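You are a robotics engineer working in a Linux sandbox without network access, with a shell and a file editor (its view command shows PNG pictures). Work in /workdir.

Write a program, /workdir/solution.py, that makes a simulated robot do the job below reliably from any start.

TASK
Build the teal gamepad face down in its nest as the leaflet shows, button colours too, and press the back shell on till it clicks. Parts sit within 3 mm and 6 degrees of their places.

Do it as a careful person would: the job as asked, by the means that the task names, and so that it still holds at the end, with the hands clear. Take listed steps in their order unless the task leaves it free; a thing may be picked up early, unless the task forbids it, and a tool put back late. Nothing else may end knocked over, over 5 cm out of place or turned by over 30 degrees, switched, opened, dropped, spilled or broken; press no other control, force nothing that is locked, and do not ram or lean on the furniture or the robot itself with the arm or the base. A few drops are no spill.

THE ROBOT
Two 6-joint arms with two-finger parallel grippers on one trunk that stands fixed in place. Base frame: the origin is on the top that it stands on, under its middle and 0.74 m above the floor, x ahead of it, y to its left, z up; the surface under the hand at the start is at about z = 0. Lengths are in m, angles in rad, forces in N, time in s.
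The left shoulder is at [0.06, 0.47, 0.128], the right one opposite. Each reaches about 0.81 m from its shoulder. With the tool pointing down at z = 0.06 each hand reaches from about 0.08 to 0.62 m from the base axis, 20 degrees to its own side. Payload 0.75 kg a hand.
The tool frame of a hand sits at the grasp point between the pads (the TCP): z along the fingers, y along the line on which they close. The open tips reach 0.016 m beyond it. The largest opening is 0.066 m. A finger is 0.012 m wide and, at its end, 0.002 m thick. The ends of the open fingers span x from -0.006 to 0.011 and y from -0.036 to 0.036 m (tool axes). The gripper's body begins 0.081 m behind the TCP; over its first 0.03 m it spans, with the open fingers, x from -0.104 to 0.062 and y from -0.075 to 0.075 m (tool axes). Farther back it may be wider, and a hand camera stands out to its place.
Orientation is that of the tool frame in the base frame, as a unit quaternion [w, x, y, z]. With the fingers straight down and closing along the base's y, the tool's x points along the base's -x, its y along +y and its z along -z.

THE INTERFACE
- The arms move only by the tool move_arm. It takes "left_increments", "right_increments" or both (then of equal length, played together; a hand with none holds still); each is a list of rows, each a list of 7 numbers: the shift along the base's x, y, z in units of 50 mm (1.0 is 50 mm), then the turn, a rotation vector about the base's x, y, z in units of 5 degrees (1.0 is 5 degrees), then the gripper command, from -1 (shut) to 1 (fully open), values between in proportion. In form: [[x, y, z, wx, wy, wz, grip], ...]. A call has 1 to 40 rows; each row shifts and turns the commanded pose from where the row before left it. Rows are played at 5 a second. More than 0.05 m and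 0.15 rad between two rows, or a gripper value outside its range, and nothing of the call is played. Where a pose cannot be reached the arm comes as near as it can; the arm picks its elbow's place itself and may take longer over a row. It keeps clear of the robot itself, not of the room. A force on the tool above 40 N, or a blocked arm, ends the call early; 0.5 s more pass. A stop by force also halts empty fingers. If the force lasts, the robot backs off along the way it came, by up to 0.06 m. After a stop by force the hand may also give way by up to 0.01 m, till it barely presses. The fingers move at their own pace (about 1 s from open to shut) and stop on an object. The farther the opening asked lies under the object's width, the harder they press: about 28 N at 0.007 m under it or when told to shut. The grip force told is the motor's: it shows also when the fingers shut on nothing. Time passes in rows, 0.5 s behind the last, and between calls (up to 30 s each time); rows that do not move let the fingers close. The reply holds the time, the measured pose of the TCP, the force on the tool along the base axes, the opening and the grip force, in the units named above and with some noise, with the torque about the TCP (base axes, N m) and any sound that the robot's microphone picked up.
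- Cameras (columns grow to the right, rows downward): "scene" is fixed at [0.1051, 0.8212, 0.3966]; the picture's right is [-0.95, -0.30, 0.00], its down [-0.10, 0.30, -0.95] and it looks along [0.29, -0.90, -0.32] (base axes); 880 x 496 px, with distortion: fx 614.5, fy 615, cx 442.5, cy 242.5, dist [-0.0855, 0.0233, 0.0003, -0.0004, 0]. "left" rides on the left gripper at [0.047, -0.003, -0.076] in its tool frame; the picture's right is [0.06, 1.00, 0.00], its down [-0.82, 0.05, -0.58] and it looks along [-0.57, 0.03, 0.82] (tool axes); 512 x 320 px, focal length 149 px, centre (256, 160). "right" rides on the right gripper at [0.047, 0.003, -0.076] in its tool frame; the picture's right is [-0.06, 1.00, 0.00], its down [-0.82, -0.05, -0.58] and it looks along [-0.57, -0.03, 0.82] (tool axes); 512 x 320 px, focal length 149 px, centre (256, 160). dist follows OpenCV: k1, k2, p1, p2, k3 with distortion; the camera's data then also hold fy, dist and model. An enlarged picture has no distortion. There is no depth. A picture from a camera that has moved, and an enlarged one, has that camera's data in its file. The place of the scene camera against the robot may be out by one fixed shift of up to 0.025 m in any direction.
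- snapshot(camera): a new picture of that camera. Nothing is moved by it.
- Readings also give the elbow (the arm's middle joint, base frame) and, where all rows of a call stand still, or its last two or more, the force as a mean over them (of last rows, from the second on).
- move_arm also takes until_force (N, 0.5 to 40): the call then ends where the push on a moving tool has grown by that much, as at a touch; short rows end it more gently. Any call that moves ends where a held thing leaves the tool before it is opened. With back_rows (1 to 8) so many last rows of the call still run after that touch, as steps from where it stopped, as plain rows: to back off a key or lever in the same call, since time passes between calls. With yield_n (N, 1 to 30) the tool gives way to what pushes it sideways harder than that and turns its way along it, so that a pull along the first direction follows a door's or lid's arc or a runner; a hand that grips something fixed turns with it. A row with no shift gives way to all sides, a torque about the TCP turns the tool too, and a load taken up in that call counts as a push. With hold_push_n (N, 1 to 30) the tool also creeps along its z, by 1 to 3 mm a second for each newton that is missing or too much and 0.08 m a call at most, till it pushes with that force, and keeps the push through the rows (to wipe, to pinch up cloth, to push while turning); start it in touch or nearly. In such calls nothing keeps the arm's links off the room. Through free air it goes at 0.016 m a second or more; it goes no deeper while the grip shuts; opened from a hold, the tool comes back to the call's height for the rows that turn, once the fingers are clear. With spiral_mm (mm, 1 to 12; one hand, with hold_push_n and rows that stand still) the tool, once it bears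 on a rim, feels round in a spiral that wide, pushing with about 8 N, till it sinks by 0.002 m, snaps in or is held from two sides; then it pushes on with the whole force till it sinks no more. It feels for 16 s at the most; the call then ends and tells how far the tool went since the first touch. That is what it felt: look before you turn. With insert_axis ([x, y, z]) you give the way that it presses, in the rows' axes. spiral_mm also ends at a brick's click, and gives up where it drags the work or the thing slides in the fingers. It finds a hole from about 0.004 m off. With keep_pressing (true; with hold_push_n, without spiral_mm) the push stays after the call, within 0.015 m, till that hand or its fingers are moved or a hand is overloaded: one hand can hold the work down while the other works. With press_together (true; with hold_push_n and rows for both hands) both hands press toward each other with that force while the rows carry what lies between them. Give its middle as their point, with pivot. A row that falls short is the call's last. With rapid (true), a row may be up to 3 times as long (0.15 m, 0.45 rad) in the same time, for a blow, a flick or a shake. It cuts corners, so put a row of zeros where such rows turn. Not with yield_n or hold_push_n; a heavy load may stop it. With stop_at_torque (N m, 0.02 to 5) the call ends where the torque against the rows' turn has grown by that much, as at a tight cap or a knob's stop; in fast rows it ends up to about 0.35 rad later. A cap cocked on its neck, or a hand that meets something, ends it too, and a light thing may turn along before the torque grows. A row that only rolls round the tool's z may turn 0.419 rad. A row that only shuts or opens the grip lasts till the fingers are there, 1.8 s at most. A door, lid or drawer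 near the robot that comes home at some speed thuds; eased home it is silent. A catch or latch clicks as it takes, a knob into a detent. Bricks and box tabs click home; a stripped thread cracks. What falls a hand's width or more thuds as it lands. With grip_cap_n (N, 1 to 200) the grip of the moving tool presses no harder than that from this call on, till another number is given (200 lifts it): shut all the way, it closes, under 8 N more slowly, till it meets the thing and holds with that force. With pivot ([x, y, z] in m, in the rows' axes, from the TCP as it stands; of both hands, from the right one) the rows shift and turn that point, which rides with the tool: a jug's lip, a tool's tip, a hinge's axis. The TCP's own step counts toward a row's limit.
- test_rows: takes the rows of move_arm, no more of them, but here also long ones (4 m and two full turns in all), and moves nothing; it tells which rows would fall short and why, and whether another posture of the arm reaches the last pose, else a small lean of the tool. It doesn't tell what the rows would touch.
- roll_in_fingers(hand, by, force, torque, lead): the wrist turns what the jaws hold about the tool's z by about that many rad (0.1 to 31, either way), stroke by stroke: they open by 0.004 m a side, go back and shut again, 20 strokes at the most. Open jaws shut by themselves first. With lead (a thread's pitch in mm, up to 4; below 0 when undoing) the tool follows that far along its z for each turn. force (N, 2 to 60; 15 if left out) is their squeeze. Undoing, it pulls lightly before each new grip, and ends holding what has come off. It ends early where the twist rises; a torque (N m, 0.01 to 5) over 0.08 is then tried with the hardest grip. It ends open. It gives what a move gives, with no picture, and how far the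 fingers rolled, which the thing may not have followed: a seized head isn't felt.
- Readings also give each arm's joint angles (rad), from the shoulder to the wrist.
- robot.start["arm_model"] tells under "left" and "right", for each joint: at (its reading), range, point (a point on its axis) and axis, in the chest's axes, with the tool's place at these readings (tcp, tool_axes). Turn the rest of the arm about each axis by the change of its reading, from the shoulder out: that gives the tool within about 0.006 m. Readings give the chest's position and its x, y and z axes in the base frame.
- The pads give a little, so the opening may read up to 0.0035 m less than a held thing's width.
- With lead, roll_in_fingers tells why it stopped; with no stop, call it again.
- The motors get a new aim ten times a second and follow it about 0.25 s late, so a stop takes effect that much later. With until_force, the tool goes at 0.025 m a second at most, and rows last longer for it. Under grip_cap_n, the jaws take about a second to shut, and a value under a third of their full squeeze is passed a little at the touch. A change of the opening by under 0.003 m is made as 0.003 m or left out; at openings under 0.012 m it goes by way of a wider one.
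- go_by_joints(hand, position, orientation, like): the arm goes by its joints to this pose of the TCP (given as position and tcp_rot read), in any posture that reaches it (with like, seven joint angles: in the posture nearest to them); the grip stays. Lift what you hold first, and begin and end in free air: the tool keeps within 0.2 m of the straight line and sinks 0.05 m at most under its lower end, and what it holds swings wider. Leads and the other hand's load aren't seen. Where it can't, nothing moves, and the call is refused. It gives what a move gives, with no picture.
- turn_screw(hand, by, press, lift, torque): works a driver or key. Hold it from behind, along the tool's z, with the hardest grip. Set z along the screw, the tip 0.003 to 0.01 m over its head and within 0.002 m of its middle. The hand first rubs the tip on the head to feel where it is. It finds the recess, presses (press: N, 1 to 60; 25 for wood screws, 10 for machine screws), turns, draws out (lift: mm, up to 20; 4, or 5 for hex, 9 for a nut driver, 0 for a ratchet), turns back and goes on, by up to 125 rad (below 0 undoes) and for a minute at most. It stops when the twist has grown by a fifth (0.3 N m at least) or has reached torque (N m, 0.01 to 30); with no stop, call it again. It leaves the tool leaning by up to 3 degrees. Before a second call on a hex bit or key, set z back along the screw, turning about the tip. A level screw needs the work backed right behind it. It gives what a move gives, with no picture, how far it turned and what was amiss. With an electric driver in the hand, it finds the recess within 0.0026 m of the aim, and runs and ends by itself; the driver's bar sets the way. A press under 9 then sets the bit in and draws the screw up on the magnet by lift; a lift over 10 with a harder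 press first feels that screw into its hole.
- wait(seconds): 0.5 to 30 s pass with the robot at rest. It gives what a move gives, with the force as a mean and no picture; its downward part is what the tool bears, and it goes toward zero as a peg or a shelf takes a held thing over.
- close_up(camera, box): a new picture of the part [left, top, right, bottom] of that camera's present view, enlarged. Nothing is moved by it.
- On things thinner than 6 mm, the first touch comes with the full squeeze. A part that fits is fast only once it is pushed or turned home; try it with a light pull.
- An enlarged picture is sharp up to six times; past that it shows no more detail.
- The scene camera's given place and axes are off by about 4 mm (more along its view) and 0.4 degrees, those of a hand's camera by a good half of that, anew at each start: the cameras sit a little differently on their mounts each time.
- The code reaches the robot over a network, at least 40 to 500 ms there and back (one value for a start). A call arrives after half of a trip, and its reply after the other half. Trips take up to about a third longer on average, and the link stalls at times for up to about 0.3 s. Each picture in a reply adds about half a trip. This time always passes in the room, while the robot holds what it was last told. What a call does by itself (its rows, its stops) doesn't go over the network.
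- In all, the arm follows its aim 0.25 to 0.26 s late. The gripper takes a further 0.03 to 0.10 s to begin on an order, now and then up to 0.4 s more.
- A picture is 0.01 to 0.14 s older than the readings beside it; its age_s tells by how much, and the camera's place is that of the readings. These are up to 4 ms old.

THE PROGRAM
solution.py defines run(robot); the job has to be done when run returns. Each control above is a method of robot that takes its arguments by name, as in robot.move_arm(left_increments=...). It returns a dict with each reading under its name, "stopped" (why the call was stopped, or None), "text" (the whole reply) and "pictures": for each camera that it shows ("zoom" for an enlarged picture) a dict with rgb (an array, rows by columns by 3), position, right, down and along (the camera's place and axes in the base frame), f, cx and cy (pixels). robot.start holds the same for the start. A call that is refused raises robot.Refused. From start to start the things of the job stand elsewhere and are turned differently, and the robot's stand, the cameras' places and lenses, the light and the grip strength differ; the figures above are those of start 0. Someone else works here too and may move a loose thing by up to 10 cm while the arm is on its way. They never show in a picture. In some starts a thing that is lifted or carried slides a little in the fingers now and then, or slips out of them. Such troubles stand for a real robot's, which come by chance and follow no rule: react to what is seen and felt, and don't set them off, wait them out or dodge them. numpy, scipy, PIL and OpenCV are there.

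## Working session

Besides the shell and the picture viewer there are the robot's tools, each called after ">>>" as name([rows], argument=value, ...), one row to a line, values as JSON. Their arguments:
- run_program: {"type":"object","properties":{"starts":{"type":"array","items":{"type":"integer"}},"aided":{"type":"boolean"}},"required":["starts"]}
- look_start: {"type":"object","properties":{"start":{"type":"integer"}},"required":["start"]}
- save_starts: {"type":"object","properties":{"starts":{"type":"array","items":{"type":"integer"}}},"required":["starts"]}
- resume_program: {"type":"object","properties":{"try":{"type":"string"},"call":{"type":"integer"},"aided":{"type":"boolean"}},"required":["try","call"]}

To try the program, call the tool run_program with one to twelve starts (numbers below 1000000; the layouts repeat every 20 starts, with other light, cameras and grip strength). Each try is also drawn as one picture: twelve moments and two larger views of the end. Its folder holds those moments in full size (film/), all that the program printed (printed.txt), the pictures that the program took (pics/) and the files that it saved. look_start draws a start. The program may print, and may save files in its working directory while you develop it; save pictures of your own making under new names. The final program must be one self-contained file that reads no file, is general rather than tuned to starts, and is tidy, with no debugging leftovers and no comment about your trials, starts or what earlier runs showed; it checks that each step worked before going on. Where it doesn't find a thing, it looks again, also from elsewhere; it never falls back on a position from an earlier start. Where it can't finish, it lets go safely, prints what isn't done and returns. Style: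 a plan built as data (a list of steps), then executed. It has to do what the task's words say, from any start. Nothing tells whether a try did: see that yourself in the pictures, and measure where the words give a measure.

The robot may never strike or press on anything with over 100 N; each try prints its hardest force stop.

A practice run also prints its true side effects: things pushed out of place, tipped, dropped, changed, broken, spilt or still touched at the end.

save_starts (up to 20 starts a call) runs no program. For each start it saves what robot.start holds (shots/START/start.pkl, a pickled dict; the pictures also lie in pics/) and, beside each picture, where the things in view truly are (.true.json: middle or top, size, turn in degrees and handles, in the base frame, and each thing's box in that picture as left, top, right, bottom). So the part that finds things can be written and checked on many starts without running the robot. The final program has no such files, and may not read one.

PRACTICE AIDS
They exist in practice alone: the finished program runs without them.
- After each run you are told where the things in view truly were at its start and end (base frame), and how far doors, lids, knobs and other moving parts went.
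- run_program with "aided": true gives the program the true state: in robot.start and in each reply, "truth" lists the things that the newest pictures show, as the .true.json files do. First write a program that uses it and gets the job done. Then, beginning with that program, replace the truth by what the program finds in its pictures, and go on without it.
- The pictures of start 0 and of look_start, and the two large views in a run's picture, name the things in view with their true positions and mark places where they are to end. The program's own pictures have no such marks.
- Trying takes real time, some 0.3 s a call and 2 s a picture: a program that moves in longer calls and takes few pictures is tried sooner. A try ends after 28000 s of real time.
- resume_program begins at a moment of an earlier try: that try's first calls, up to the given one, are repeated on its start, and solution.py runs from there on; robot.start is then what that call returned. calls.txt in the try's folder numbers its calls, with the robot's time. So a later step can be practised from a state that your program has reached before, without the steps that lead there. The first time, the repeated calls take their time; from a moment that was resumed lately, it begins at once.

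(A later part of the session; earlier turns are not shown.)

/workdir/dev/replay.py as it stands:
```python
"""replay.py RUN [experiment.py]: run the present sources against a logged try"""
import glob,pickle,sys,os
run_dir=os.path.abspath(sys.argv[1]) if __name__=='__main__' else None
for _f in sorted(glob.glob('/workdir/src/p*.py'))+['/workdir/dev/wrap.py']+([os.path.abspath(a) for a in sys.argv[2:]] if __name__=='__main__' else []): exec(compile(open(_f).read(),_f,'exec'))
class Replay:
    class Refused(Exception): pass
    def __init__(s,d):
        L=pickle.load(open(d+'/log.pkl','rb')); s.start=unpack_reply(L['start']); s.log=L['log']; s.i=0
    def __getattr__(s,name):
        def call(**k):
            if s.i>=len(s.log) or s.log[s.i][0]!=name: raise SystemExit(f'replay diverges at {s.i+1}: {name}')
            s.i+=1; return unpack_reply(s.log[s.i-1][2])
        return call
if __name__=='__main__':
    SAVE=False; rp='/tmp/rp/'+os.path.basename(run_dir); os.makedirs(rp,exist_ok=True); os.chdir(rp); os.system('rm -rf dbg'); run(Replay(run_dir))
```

```bash
cd /workdir; cat src/p7_job.py
```

```text
# ---------------------------------------------------------------------------------- job

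# Sights are (distance, slant from the vertical, bearing); a search pass adds where to look, around the nest.
CALIBRATION_SIGHTS = [(210, 30, -50), (190, 35, 20), (190, 25, -120), (170, 40, -70), (230, 30, -20), (230, 30, -90)]
SEARCH_PASSES = [((-150, -10, 125), range(-280, 281, 140), (245, 20, None)),
                 ((-200, -75, 50, 160), range(-350, 351, 140), (230, 15, 120)),
                 ((-150, -10, 125), range(-420, 421, 140), (215, 35, -90))]
INSERTION_SHIFTS = [(0, 0), (0, 0), (1.2, 0), (-1.2, 0), (0, 1.2), (0, -1.2)]
TRIES = 8


class Builder:
    """Does the steps of the plan with both arms."""

    def __init__(self, robot):
        self.robot = robot
        self.arms = [Arm(robot, side) for side in ("left", "right")]
        self.bench = Bench()
        self.parked = set()
        self.setbacks = 0           # in the present step; they make the planner try other grasps
        self.chance = np.random.default_rng(0)

    def route(self, arm, goal, exact=False):
        """Move a hand to a pose by a free way; an exact one ends with a leg of its own."""
        stops = choose_route(arm, goal, self.bench.terrain(layer=45))
        legs = [arm.line(start, end, 30) for start, end in zip(stops, stops[1:])]
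        if exact and len(legs) > 1:
            arm.follow(np.concatenate(legs[:-1]))
            arm.slide_to(goal, 12)
        elif legs:
            arm.follow(np.concatenate(legs))

    def park(self, arm):
        if arm not in self.parked:
            self.route(arm, hand_pose((260, 370 * arm.sign, 190), -20 * arm.sign, 0))
            self.parked.add(arm)

    def travel(self, arm, goal, exact=False):
        """Move a hand to a pose, with the other one out of its way."""
        for other in self.arms:
            if other is not arm:
                self.park(other)
        self.parked.discard(arm)
        self.route(arm, goal, exact)

    def visits(self, point, sights, arms=None):
        """Bring a camera to each sight (distance, slant, bearing) of a point that is in reach; yields its arm."""
        for sight in sights:
            terrain = self.bench.terrain()
            options = [(*choose_viewpoint(arm, point, *sight, terrain), arm) for arm in arms or self.arms]
            hand, _, arm = min(options, key=lambda option: option[1] + 0.5 * (option[2] in self.parked))
            if hand is not None:
                arm.grip = WIDEST
                self.travel(arm, hand)
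                yield arm

    # ---- getting to know the robot and the bench

    def calibrate(self):
        """Measure each arm's camera mount and joint offsets on the front shell."""
        bench, sightings = self.bench, []
        for arm in self.arms:
            for x, y in ((270, 70), (220, 0), (330, 130), (180, 150)):
                self.travel(arm, hand_pose((x, y * arm.sign, 190), -25 * arm.sign, -10))
                fit = bench.spot_shell(arm.look(grid((0, 600), (-600, 600))))
                if fit.quality > 0.55 and self.measure_fingers(arm):
                    break
            else:
                raise Trouble(f"the {arm.side} camera does not find the front shell")
            if bench.shell is None:
                bench.shell = level(fit.pose)
            pose, whites = fit.pose, []
            sights = [(distance, slant, bearing * arm.sign) for distance, slant, bearing in CALIBRATION_SIGHTS]
            for _ in chain([arm], self.visits(apply(bench.shell, (-22, 0, RIM)), sights, [arm])):
                view = arm.look(bench.shell_model.corners(pose, 14))
                fit = refine(bench.shell_model, pose, view, (6, 4, *FINE), belief(pose, 10, 3))
                if fit.quality > 0.6:
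                    sightings.append((arm, arm.angles, inv(view.camera) @ fit.pose))
                    floor = view.sample(view.project(apply(fit.pose, grid(range(-2, 10, 2), range(-8, 9, 2), FLOOR)))[None])
                    whites.append(np.median(floor[0], 0))
                    pose = bench.shell = fit_arms(self.arms, sightings, bench.shell)
                if len(whites) == 5:
                    break
            if len(whites) < 3:
                raise Trouble(f"the {arm.side} arm could not be calibrated")
            arm.balance = 1 / np.median([white / white.mean() for white in whites], 0)

    def measure_fingers(self, arm):
        """Find where the camera sits against the fingertips."""
        fits = []
        for opening in (54, 36):
            arm.set_grip(opening)
            view = arm.look(apply(arm.pose, grid((-16, 12), (-opening / 2 - 14, opening / 2 + 14))))
            view.camera, view.covers, view.rgb = arm.mount, [], 16 * np.sqrt(view.rgb)
            fits.append(refine(fingers_model(arm.opening), np.eye(4), view, (6, 4, 2, 1, 0.5, 0.5), belief(np.eye(4), 3, 0.2)))
        good = [gap(fit.pose, np.eye(4)) for fit in fits if fit.quality > 0.75]
        if good:
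            arm.mount = inv(moved(np.eye(4), np.mean(good, 0))) @ arm.mount
        return bool(good)

    def find_leaflet(self):
        bench = self.bench
        for y in (0, -120, 120):
            for arm in self.visits(apply(bench.shell, (190, y, 45)), [(290, 45, 0), (250, 35, 20)]):
                fit = bench.spot_leaflet(arm.look(apply(bench.shell, grid((150, 240), (y - 260, y + 260), 45))))
                if fit.quality > 0.65 and fit.count > 90:
                    bench.leaflet = fit.pose
                    return
        raise Trouble("the leaflet is not to be found")

    def read_leaflet(self):
        """Give each button the hole that the leaflet shows for its colour; two views must agree."""
        bench, readings = self.bench, []
        sights = [(250, 55, 0), (290, 60, 15), (220, 50, -15), (330, 65, 0), (190, 45, 0), (370, 65, -10)]
        for arm in self.visits(apply(bench.leaflet, DIAMOND), sights):
            colours = bench.read_colours(arm.look(apply(bench.leaflet, DIAMOND + grid((-30, 30), (-30, 30)))))
            if colours and colours in readings:
                for hole, colour in colours.items():
                    bench.parts[f"{colour} button"].seat = pose_of((*BUTTON_HOLES[hole], FLOOR - STEM_LENGTH))
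                print("The leaflet shows:", colours)
                return
            readings.append(colours)
        raise Trouble("the button colours in the leaflet can't be made out")

    def search(self, wanted, near, passes):
        """Look over the bench, nearest places first, until the wanted parts have been seen well."""
        bench = self.bench
        for xs, ys, sight in passes:
            spots = list(apply(bench.shell, grid(xs, ys, 10)))
            while spots and any(part.score < SURE for part in wanted):
                near = spots.pop(int(np.argmin(np.linalg.norm((spots - near) * [1, 1.3, 0], axis=1))))
                for arm in self.visits(near, [sight]):
                    bench.scan(arm.look(near + grid((-85, 85), (-85, 85))))

    def survey(self):
        start = [arm for arm in self.arms if arm not in self.parked][0].pose[:3, 3]
        for part in self.bench.parts.values():
            part.lose(self.bench.shell[:3, 3])
        self.search(self.bench.parts.values(), start, SEARCH_PASSES[:1])
        self.bench.sort_twins()

    def confirm(self, part):
        """Look at the part from close by; tells whether it is about where it was thought to be."""
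        model = part.model
        middle, distance = apply(part.pose, model.middle), 115 + model.radius
        facing = heading_of(-part.pose[:3, 2]) if 25 < tilt_of(part.pose) < 65 else None
        for arm in self.visits(middle, [(distance, 25, facing), (distance + 30, 5, None), (distance + 20, 35, 90)]):
            view = arm.look(model.corners(part.pose, 25))
            for fit in self.bench.spot(part, view):
                if fit.score > 0.6 and norm(apply(fit.pose, model.middle) - middle) < 15 + model.radius:
                    part.pose = spun_like(fit.pose, part.pose) if part.lifted else view.right_way_round(model, fit.pose)
                    part.score = fit.score
                    return True
        part.lose(middle)
        return False

    def locate(self, part):
        """See the part from close by; where it isn't there, search for it."""
        for search_pass in SEARCH_PASSES:
            if part.pose is not None and self.confirm(part):
                return
            self.search([part], part.last_place, [search_pass])
        if part.pose is None or not self.confirm(part):
            raise Trouble(f"the {part.name} is not to be found")

    def see_shell(self, arm, covers=()):
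        """The front shell's pose as this arm finds it from where it is, or None."""
        bench = self.bench
        view = bench.shell_view(arm.look(bench.shell_model.corners(bench.shell, 6)), covers)
        fit = track(bench.shell_model, view, belief(bench.shell, (3, 3, 1.5), (0.4, 0.4, 1.5)), 8)
        if fit.quality > 0.5 and fit.count > 40:
            bench.shell = level(fit.pose)
            return fit.pose
        return None

    def find_shell(self):
        """Look for the front shell afresh, in case that its board has been shifted."""
        bench = self.bench
        for arm in self.visits(apply(bench.shell, (-22, 0, RIM)), [(210, 20, None), (290, 20, None)]):
            if self.see_shell(arm) is not None:
                return
            fit = bench.spot_shell(arm.look(bench.shell_model.corners(bench.shell, 110)))
            if fit.quality > 0.55:
                bench.shell = level(fit.pose)

    # ---- handling the parts

    def pick(self, part):
        """Take the part up; gives the transfer that is then under way."""
        bench, model = self.bench, part.model
        terrain = bench.terrain(without=part)
        holds = [replace(hold, cost=hold.cost + self.chance.uniform(0, 1.5 * self.setbacks))
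                 for arm in self.arms for hold in holds_on(part, arm, terrain)]
        load = plan_transfer(part, holds, self.arms, bench)
        hold, arm = load.hold, load.hold.arm
        hand = part.pose @ hold.grasp
        arm.grip = hold.opening
        self.travel(arm, raised(hand, apply(part.pose, model.points)[:, 2].max() + 20 - hand[2, 3]), exact=True)
        view = bench.part_view(arm.look(model.corners(part.pose, 10)), part)
        fit = track(model, view, belief(part.pose, (5, 5, 2), 3), 7)
        if fit.quality < 0.5:
            raise Trouble(f"the {part.name} is no longer where it was")
        part.pose = fit.pose
        if arm.descend(part.pose @ hold.grasp) > 2.5:
            arm.rise(25)
            raise Trouble(f"something is in the way of the fingers at the {part.name}")
        arm.set_grip(0)
        if not arm.holds(hold.width):
            arm.set_grip(hold.opening)
            arm.rise(30)
            raise Trouble(f"the fingers missed the {part.name}")
        planned = inv(hold.grasp)
        load.held = moved(planned, gap(inv(arm.pose) @ part.pose, planned) * [1, 0, 1, 0, 1, 0])
        arm.load = load
        part.lose(hand[:3, 3])
        arm.rise(15 + part.entry)
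        if part.lifted:
            self.measure_turn(arm)
        return arm.load

    def measure_load(self, arm):
        """Find how the part sits in the fingers now; gives the view, or None if it can't be made out."""
        load, model = arm.load, arm.load.part.model
        view = arm.look(model.corners(arm.pose @ load.held, 9))
        hand = arm.pose
        expected = hand @ load.held
        fit = track(model, view, belief(expected, (1.5, 0.6, 1), (1, 1.5, 3), hand[:3, :3]), 3)
        if fit.quality < 0.8:
            swung = hand @ turned(Y, np.arange(-30, 31, 10)) @ load.held
            slid = track(model, view, belief(expected, (5, 0.6, 5), (2, 15, 4), hand[:3, :3]), 7, swung)
            fit = slid if slid.quality > fit.quality + 0.12 else fit
        if fit.quality < 0.45:
            return None
        load.held = inv(hand) @ (fit.pose if load.part.ways == 1 else spun_like(fit.pose, expected))
        return view

    def measure_turn(self, arm):
        """Find how a part is turned that shows this only when lifted, and plan its carry anew."""
        load, part = arm.load, arm.load.part
        view = self.measure_load(arm)
        if view is None:
            raise Trouble(f"the {part.name} can't be made out in the fingers")
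        pose = arm.pose @ load.held
        fits = [refine(part.lifted, start, view, FINE[2:], belief(start, 0.5, (1, 1, 4)))
                for start in pose @ turned(Z, np.arange(-45, 45, 5))]
        turn = inv(pose) @ spun_like(pose, max(fits, key=lambda fit: fit.quality).pose)
        load.held = load.held @ turn
        hold = replace(load.hold, grasp=inv(turn) @ load.hold.grasp)
        arm.load = replace(plan_transfer(part, [hold], self.arms, self.bench), held=load.held)

    def measure_shell(self, arm, hover):
        """The front shell's pose as this arm finds it, from as near to a pose as the load allows."""
        bench, load = self.bench, arm.load
        shifts = grid((0, -40, 40, -80, 80), (0, -40, 40, -80, 80), 12)
        shifts[0] = 0
        hands = pose_of(shifts) @ hover
        usable = arm.reaches(hands) & (free_room(arm, hands, bench.terrain()) >= 8) | ~shifts.any(1)

        def merit(hand):
            view = bench.shell_view(arm.preview(hand), [(load.part.model.solids, hand @ load.held)])
            return min(150, len(visible_edges(bench.shell_model, bench.shell, view)[0])) - 0.6 * norm(gap(hand, hover))

        for hand in sorted(hands[usable], key=merit, reverse=True)[:3]:
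            if norm(gap(hand, arm.pose) * [1, 1, 1, 99, 99, 99]) > 10:
                self.travel(arm, hand, exact=True)
            shell = self.see_shell(arm, [(load.part.model.solids, arm.pose @ load.held)])
            if shell is not None:
                return shell
        raise Trouble("the front shell is not where it was")

    def insert(self, load):
        """Set the held part into its seat and let go; where it catches, try again a little to each side."""
        part, arm = load.part, load.hold.arm
        seat, hover = inv(self.bench.shell) @ raised(load.target, -part.release), part.entry + 18
        depth = part.release - 1.5
        for attempt, (ahead, aside) in enumerate(INSERTION_SHIFTS):
            shell = self.measure_shell(arm, raised(self.bench.shell @ seat @ inv(load.held), hover))
            above = raised(shell @ seat @ inv(load.held), hover)
            if norm(gap(above, arm.pose)[:3]) > 12:
                self.travel(arm, above, exact=True)
            seen = self.measure_load(arm)
            slip = gap(inv(load.held), load.hold.grasp)
            if seen is None or np.degrees(norm(slip[3:5])) > 15:
                raise Trouble(f"the {part.name} has shifted in the fingers")
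            goal = shell @ seat @ inv(load.held)
            across = unit(goal[:3, 1] * (X + Y))
            goal = pose_of(ahead * np.cross(across, Z) + aside * across) @ goal
            height = depth + arm.descend(raised(goal, depth), part.entry + 1 - depth)
            if height < min(max(part.release + 1.3, part.entry / 2) + 0.3 * attempt, part.entry - 1):
                self.let_go(arm)
                return
            arm.rise(hover - height)
        raise Trouble(f"the {part.name} does not go into its place")

    def let_go(self, arm):
        load, arm.load = arm.load, None
        load.part.pose = arm.pose @ load.held
        arm.set_grip(min(load.hold.width + 5, WIDEST))
        arm.rise(max(10, apply(load.part.pose, load.part.model.points)[:, 2].max() + 18 - arm.pose[2, 3]))

    def set_down(self, load):
        arm = load.hold.arm
        self.travel(arm, raised(load.target @ inv(load.held), 25), exact=True)
        self.measure_load(arm)
        if arm.descend(raised(load.target @ inv(load.held), -1), 4) > 12:
            arm.rise(20)
            raise Trouble(f"something is in the way under the {load.part.name}")
        self.let_go(arm)

    def check(self, part, arm):
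        """Make sure that the part sits in its seat: more slanting views must show that than deny it."""
        bench, model, votes = self.bench, part.model, 0
        middle = pose_of(model.middle)
        sights = [(150 + model.radius, 35, bearing) for bearing in (None, 60 * arm.sign, -60 * arm.sign, -130 * arm.sign)]
        for _ in self.visits(apply(bench.shell @ part.seat, model.middle), sights, [arm]):
            shell = self.see_shell(arm, [(model.solids, bench.shell @ part.seat)])
            seat = (bench.shell if shell is None else shell) @ part.seat
            view = bench.part_view(arm.look(model.corners(seat, 8)), part)
            fit = track(model, view, belief(seat, 1.5, 4), 5)
            error = gap(fit.pose @ middle, seat @ middle)
            sight = unit((seat @ middle)[:3, 3] - view.camera[:3, 3])
            across, along = norm(np.cross(error[:3], sight)), abs(error[:3] @ sight)
            askew = np.degrees(max(norm(error[3:5]), abs(error[5]) * (part.ways == 1)))
            if fit.quality > 0.5:
                votes += 1 if across < (3 if shell is None else 1.7) and along < 4 and askew < 4.5 else -1
            if votes > 0:
                part.seated = True
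                return
        raise Trouble(f"the {part.name} does not sit right")

    def clear_hands(self):
        """Set down what is still held, and give up the place of what has slipped out."""
        for arm in self.arms:
            load = arm.load
            if load:
                arm.set_grip(0)
                if arm.holds(load.hold.width):
                    load.target = plan_set_down(load, self.arms, self.bench)
                    self.set_down(load)
                else:
                    load.part.lose(arm.pose[:3, 3])
                    arm.load = None

    def recover(self):
        self.clear_hands()
        if self.bench.leaflet is not None:
            self.find_shell()

    # ---- the steps of the assembly

    def install(self, name):
        part = self.bench.parts[name]
        while part.stopovers < 8:
            self.locate(part)
            load = self.pick(part)
            if load.final:
                self.insert(load)
                return self.check(part, load.hold.arm)
            self.set_down(load)
            part.stopovers += 1
        raise Trouble(f"the {name} can't be brought within reach of its place")

    def press_home(self, name):
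        """Press the part down with shut fingers until it clicks; if it won't, have it set on anew."""
        part = self.bench.parts[name]
        if not part.seated:
            self.install(name)
        for spot in LABEL + grid([0], (0, 15, -15)):
            place = apply(self.bench.shell @ part.seat, spot)
            hands = hand_pose(place, *(a.ravel() for a in np.meshgrid(np.arange(-180, 180, 15), (0, -5, -10, -15))))
            arm = min(self.arms, key=lambda arm: strain(arm, hands).min())
            hand = hands[strain(arm, hands).argmin()]
            arm.grip, arm.clicked = 0, False
            self.travel(arm, raised(hand, 25), exact=True)
            arm.set_grip(0)
            height = arm.descend(raised(hand, -4), 8) - 4
            if height < part.entry - 3:
                arm.press()
            arm.rise(30)
            if arm.clicked:
                print(f"The {name} has clicked home.")
                return
        part.seated = False
        raise Trouble(f"the {name} does not click home")

    def stand_clear(self):
        self.clear_hands()
        for arm in sorted(self.arms, key=lambda arm: arm.pose[2, 3]):
            self.park(arm)

    def attempt(self, action, *arguments):
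        """Do a step, recovering and starting over after trouble; tells whether it got done."""
        for self.setbacks in range(TRIES):
            try:
                if self.setbacks:
                    self.recover()
                getattr(self, action)(*arguments)
                return True
            except (Trouble, self.robot.Refused) as trouble:
                print(f"Trouble: {trouble}.")
        return False


PLAN = [
    ("calibrate",),
    ("find_leaflet",),
    ("read_leaflet",),
    ("survey",),
    ("install", "red button"),
    ("install", "yellow button"),
    ("install", "blue button"),
    ("install", "green button"),
    ("install", "cross"),
    ("install", "left pad"),
    ("install", "right pad"),
    ("install", "left motor"),
    ("install", "right motor"),
    ("install", "main board"),
    ("install", "battery"),
    ("install", "back shell"),
    ("press_home", "back shell"),
]


def run(robot):
    builder = Builder(robot)
    for done, step in enumerate(PLAN):
        if not builder.attempt(*step):
            print("Not done:", "; ".join(" ".join(step).replace("_", " ") for step in PLAN[done:]))
            break
    if not builder.attempt("stand_clear"):
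        print("Not done: the hands are not clear of the work.")
```

```bash
cd /workdir; cat dev/wrap.py; cat dev/lv.py; cat dev/t10.py; cat dev/ed.py
```

```text
# ===== dev wrapper =====
import pickle, time, traceback, sys, os
np.set_printoptions(precision=2, suppress=True, linewidth=200)
LOG = []; DBG = []; SAVE = True
def ps(T): return f"{T[:3,3].round(1)} tilt {tilt_of(T):.1f} yaw {heading_of(T[:3,0]):.1f}"
def pack(r):
    r = dict(r)
    if r.get('pictures'):
        r['pictures'] = {k: {**p, 'rgb': cv2.imencode('.png', p['rgb'], [cv2.IMWRITE_PNG_COMPRESSION, 1])[1]} for k, p in r['pictures'].items()}
    return r
def unpack_reply(r):
    r = dict(r)
    if r.get('pictures'):
        r['pictures'] = {k: {**p, 'rgb': cv2.imdecode(p['rgb'], 1)} for k, p in r['pictures'].items()}
    return r
class Logged:
    def __init__(s, robot): s.r = robot; s.start = robot.start; s.Refused = robot.Refused; s.t = 0
    def __getattr__(s, name):
        if name.startswith('__'): raise AttributeError(name)
        def call(**k):
            if s.t > 2300: raise TimeoutError('dev time limit')
            r = getattr(s.r, name)(**k); LOG.append((name, k, pack(r))); s.t = r.get('time_s', s.t)
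            if r.get('stopped'): say('STOPPED', r['stopped'])
            if r.get('heard'): say('HEARD', r['heard'])
            return r
        return call
    def __reduce__(s): return (str, ('robot',))
ROBOT = None
_print = print; LINES = []
def say(*a): LINES.append(' '.join(map(str, (f"[{len(LOG)} {ROBOT.t if ROBOT else 0:.0f}s]", *a))))
def print(*a, **k):
    if ROBOT: say('>>>', *a); _print(f"[{len(LOG)}]", *a, **k)
    else: _print(*a, **k)
def draw(view, items, s=1, gam=0.7, text=''):
    im = (255*np.clip(view.rgb[..., ::-1]/255, 0, 1)**gam).astype(np.uint8); im = cv2.resize(im, None, fx=s, fy=s, interpolation=cv2.INTER_CUBIC)
    for model, pose in items:
        if isinstance(model, list):
            for so in model:
                h = cv2.convexHull(np.round(np.clip(view.project(apply(pose, so.points))*s-0.5, -4000, 4000)*8).astype(np.int32)); cv2.polylines(im, [h], True, (0, 200, 255), 1, cv2.LINE_AA, 3)
            continue
        e, a = visible_edges(model, pose, view)
        if len(e) == 0: continue
        sc = view.scale_at(apply(pose, model.middle))
        n, t, st = match_edges(e, a, pose, view, max(2, .4*sc)); uv = view.project(apply(pose, e['at'])); miss = abs(((t-uv)*n).sum(1))
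        for p, m, w in zip(uv, miss, st): cv2.circle(im, tuple(np.round((p*s-0.5)*8).astype(int)), 6, (0, 255, 0) if m < max(.8, .2*sc) and w > 0.3 else (255, 0, 255), -1, cv2.LINE_AA, 3)
    cv2.putText(im, text, (3, 14), 0, 0.45, (0, 255, 255), 1)
    return im
_look = Arm.look
VIEWS = {}
def look(self, *a, **k):
    v = _look(self, *a, **k); v.call = len(LOG); v.arm = self.side; v.angles = self.angles
    return v
Arm.look = look
_refine = refine
def refine(model, pose, view, *a, **k):
    f = _refine(model, pose, view, *a, **k)
    for v in [view]:
        if hasattr(v, 'call'):
            key = (v.call, id(model))
            if key not in VIEWS or VIEWS[key][0] < f.quality:
                VIEWS[key] = (f.quality, cv2.imencode('.jpg', draw(v, [(model, f.pose)], text=f"{v.call} {v.arm[0]} q{f.quality:.2f} n{f.count} {ps(f.pose)}"), [1, 88])[1])
    return f
_run = globals().get("run")
def run(robot):
    global ROBOT
    t = time.time(); ROBOT = Logged(robot)
    try: globals().get('experiment', _run)(ROBOT)
    except Exception: traceback.print_exc(file=sys.stdout)
    finally:
        if SAVE: pickle.dump(dict(start=pack(robot.start), log=LOG), open('log.pkl', 'wb'))
        pickle.dump(KEEP, open('keep.pkl', 'wb'))
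        os.makedirs('dbg', exist_ok=True); seen = {}
        for (c, _), (q, b) in VIEWS.items():
            seen[c] = seen.get(c, -1)+1; open(f'dbg/{c:04d}_{seen[c]}.jpg', 'wb').write(b.tobytes())
        print('sim', round(ROBOT.t), 'real', round(time.time()-t), 'cpu', round(time.process_time())); open('dev.txt', 'w').write('\n'.join(LINES)+'\n')

def _wrap(cls, name, after=None, before=None):
    f = getattr(cls, name) if cls else globals()[name]
    def g(*a, **k):
        if before: before(*a, **k)
        r = f(*a, **k)
        if after: after(r, *a, **k)
        return r
    setattr(cls, name, g) if cls else globals().__setitem__(name, g)
D6 = np.array([1, 1, 1, 57.3, 57.3, 57.3])
def gs(g): return str((g*D6).round(1))
def hs(h): return f"az {heading_of(np.cross(h[:3,1], Z)):.0f} lean {(180-tilt_of(h))*np.sign(h[2,0]):.0f}"
def who(): return next((fr.function for fr in inspect.stack(0)[2:9] if fr.function in ('pick', 'measure_load', 'see_shell', 'check', 'confirm', 'insert', 'set_down', 'press_home')), '')
import inspect
KEEP = []
_wrap(Builder, '__init__', lambda r, s, robot: globals().__setitem__('BUILDER', s))
_wrap(Builder, 'calibrate', lambda r, s: say('shell', ps(s.bench.shell)))
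_wrap(Builder, 'survey', lambda r, s: say('survey', *[f"{n}:{p.score:.2f}" for n, p in s.bench.parts.items()]))
_wrap(Builder, 'install', before=lambda s, n: say('=====', n))
_wrap(Builder, 'press_home', before=lambda s, n: say('===== press'))
_wrap(Builder, 'confirm', lambda r, s, p: say('located', ps(p.pose), f"s{p.score:.2f}") if r else say('not confirmed', p.last_place.round()))
_wrap(None, 'plan_transfer', lambda t, p, *a: say('plan', t.hold.arm.side, 'final' if t.final else f'RELAY {t.target[:3,3].round()}', f"c{t.cost:.1f} w{t.hold.width} o{t.hold.opening}", 'pick', hs(p.pose@t.hold.grasp) if p.pose is not None else '-', 'put', hs(t.target@t.hold.grasp), f"q3 {t.hold.arm.chain.inverse(t.target@t.hold.grasp)[2]:.2f}"))
_wrap(Arm, 'set_grip', lambda r, s, o: o == 0 and say(f'  grip {s.opening:.1f}'))
_wrap(Builder, 'measure_turn', lambda r, s, a: say('  turn', ps(a.pose@a.load.held)))
STEPS = []
_wrap(Arm, 'slide_to', lambda r, s, g, *a: STEPS.append((gap(s.pose, g)[2], s.push, s.pose)))
def _desc(r, s, g, entry=0):
    say(f'  down {who()} left {r:.1f}', gs(gap(s.pose, g)), ' '.join(f"{gap(p, g)[2]:.1f}/{norm(gap(p, g)[:2]):.1f}/{f:.0f}" for _, f, p in STEPS))
_wrap(Arm, 'descend', _desc, before=lambda *a: STEPS.clear())
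_wrap(Arm, 'press', lambda r, s: say('  press', s.clicked, ' '.join(f"{p[2,3]:.1f}/{f:.0f}" for _, f, p in STEPS)), before=lambda *a: STEPS.clear())
def _keep(f, m, v, prior, *a):
    if not hasattr(v, 'arm'): return
    w = who(); arm = [a for a in BUILDER.arms if a.side == v.arm][0]; g = gap(f.pose, prior[0]); extra = ''
    if w == 'measure_load': g = np.r_[g[:3] @ arm.pose[:3, :3], g[3:] @ arm.pose[:3, :3]]
    if w == 'check':
        e = gap(f.pose@pose_of(m.middle), prior[0]@pose_of(m.middle))[:3]; sg = unit(apply(prior[0], m.middle)-v.camera[:3, 3]); extra = f"across {norm(np.cross(e, sg)):.1f} along {e@sg:.1f}"
    say(f'  {w} q{f.quality:.2f} n{f.count}', gs(g), extra)
    names = [n for n, p in BUILDER.bench.parts.items() if m is p.model]
    KEEP.append(dict(call=v.call, who=w, name=names[0] if names else 'shell', arm=v.arm, camera=v.camera, hand=arm.pose, opening=arm.opening,
                     balance=arm.balance, prior=prior[0], pose=f.pose, q=f.quality, shell=BUILDER.bench.shell))
_wrap(None, 'track', _keep)
from replay import *
from replay import _print
sys.path.insert(0,'/workdir')
_L={}
def log(run):
    if run not in _L: _L.clear(); _L[run]=pickle.load(open(f'/workdir/runs/{run}/log.pkl','rb'))['log']
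    return _L[run]
def pic(run,c): return unpack_reply(log(run)[c-1][2])['pictures']['zoom']
def kept(run,test=lambda k:True):
    for k in pickle.load(open(f'/workdir/runs/{run}/keep.pkl','rb')):
        if test(k): yield k,View(pic(run,k['call']),k['camera'],k['balance'],[(fingers_model(round(k['opening'])).solids,k['hand'])])
def sheet(ims,cols=3,scale=1):
    ims=[cv2.resize(i,None,fx=scale,fy=scale,interpolation=cv2.INTER_AREA) for i in ims]; ims+=[ims[0]*0]*(-len(ims)%cols)
    if os.path.exists('/workdir/v/a.png'): os.remove('/workdir/v/a.png')
    cv2.imwrite('/workdir/v/a.png',np.vstack([np.hstack(ims[k:k+cols]) for k in range(0,len(ims),cols)]))
from lv import *
from replay import _print
import json,time,random
names={'red pad button':['red button'],'yellow pad button':['yellow button'],'blue pad button':['blue button'],'green pad button':['green button'],'direction cross':['cross'],'contact pad':['left pad','right pad'],'main board':['main board'],'flat battery':['battery'],'upright rumble motor':['left motor','right motor'],'teal back shell':['back shell']}
def setup(s,dh=0):
    class R: start=pickle.load(open(f'/workdir/shots/{s}/start.pkl','rb'))
    b=Builder(R); B=b.bench; T=json.load(open(f'/workdir/shots/{s}/pics/000_scene.true.json'))['things']
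    wb=[t for t in T if 'work board' in t['name']][0]; B.shell=pose_of((wb['centre'][0]*1000+.7,wb['centre'][1]*1000,0))
    lf=[t for t in T if 'leaflet' in t['name']]
    B.leaflet=B.shell@pose_of((170,0,0))@LEAFLET_LEAN
    if lf: B.leaflet[1,3]=lf[0]['centre'][1]*1000
    holes=list(BUTTON_HOLES.values()); random.Random(s).shuffle(holes)
    for c,h in zip(BUTTON_COLOURS,holes): B.parts[c+' button'].seat=pose_of((*h,FLOOR-9))
    for t in T:
        key=[k for k in names if k in t['name'] or ('motor' in k and 'motor' in t['name'])]
        for n in (names[key[0]] if key else []):
            p=B.parts[n]
            if p.pose is None:
                c=np.array(t['centre'])*1000; P=turned(Z,t['yaw']+90+dh*(t['tilt']>30))@turned(Y,t['tilt'])
                P[:3,3]=c-P[:3,:3]@p.model.middle
                low=apply(P,p.model.points)[:,2].min(); g=B.ground(c)
                if n=='main board' and t['tilt']<10: P[2,3]=np.clip(P[2,3],25,32) if abs(P[2,3]-32)>2 else 32
                else: P[2,3]+=g-low
                p.pose=P; p.score=1; break
    B.sort_twins(); return b
if __name__=='__main__':
  for s,dh in [(int(a.split(':')[0]),int((a+':0').split(':')[1])) for a in sys.argv[1:]]:
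    b=setup(s,dh); B=b.bench; t0=time.process_time(); out=[]
    for step in PLAN[4:16]:
        p=B.parts[step[1]]; txt=step[1][:7]+':'
        if p.pose is None: out.append(txt+'unseen'); p.pose=B.shell@p.seat; p.seated=True; continue
        try:
            for k in range(5):
                ter=B.terrain(without=p); holds=[h for a in b.arms for h in holds_on(p,a,ter)]
                t=plan_transfer(p,holds,b.arms,B); H=t.target@t.hold.grasp
                l=lambda h:round((180-tilt_of(h))*np.sign(h[2,0]))
                txt+=f" {t.hold.arm.side[0]}{t.cost:.0f}[{l(p.pose@t.hold.grasp)},{l(H)}"+(f" c{ter.clearance(H[None],min(t.hold.width+5,66))[0]} q{t.hold.arm.chain.inverse(H)[2]:.1f}]" if t.final else ']')
                p.pose=t.target; p.stopovers+=1
                if t.final: break
        except Trouble as e: txt+=' FAIL'
        p.seated=True; out+=[txt]*bool(k>0 or 'FAIL' in txt or t.cost>5.5)
    _print(s,B.shell[:2,3].round(),f'{time.process_time()-t0:.0f}s',' | '.join(out),flush=True)

def sub(path,old,new,count=1):
    path='/workdir/src/'+path; s=open(path).read(); assert old in s,(path,old); open(path,'w').write(s.replace(old,new,count))
def cut(path,start,end,new):
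    path='/workdir/src/'+path; s=open(path).read(); i=s.index(start); j=s.index(end,i+1) if end else len(s); open(path,'w').write(s[:i]+new+s[j:])
```

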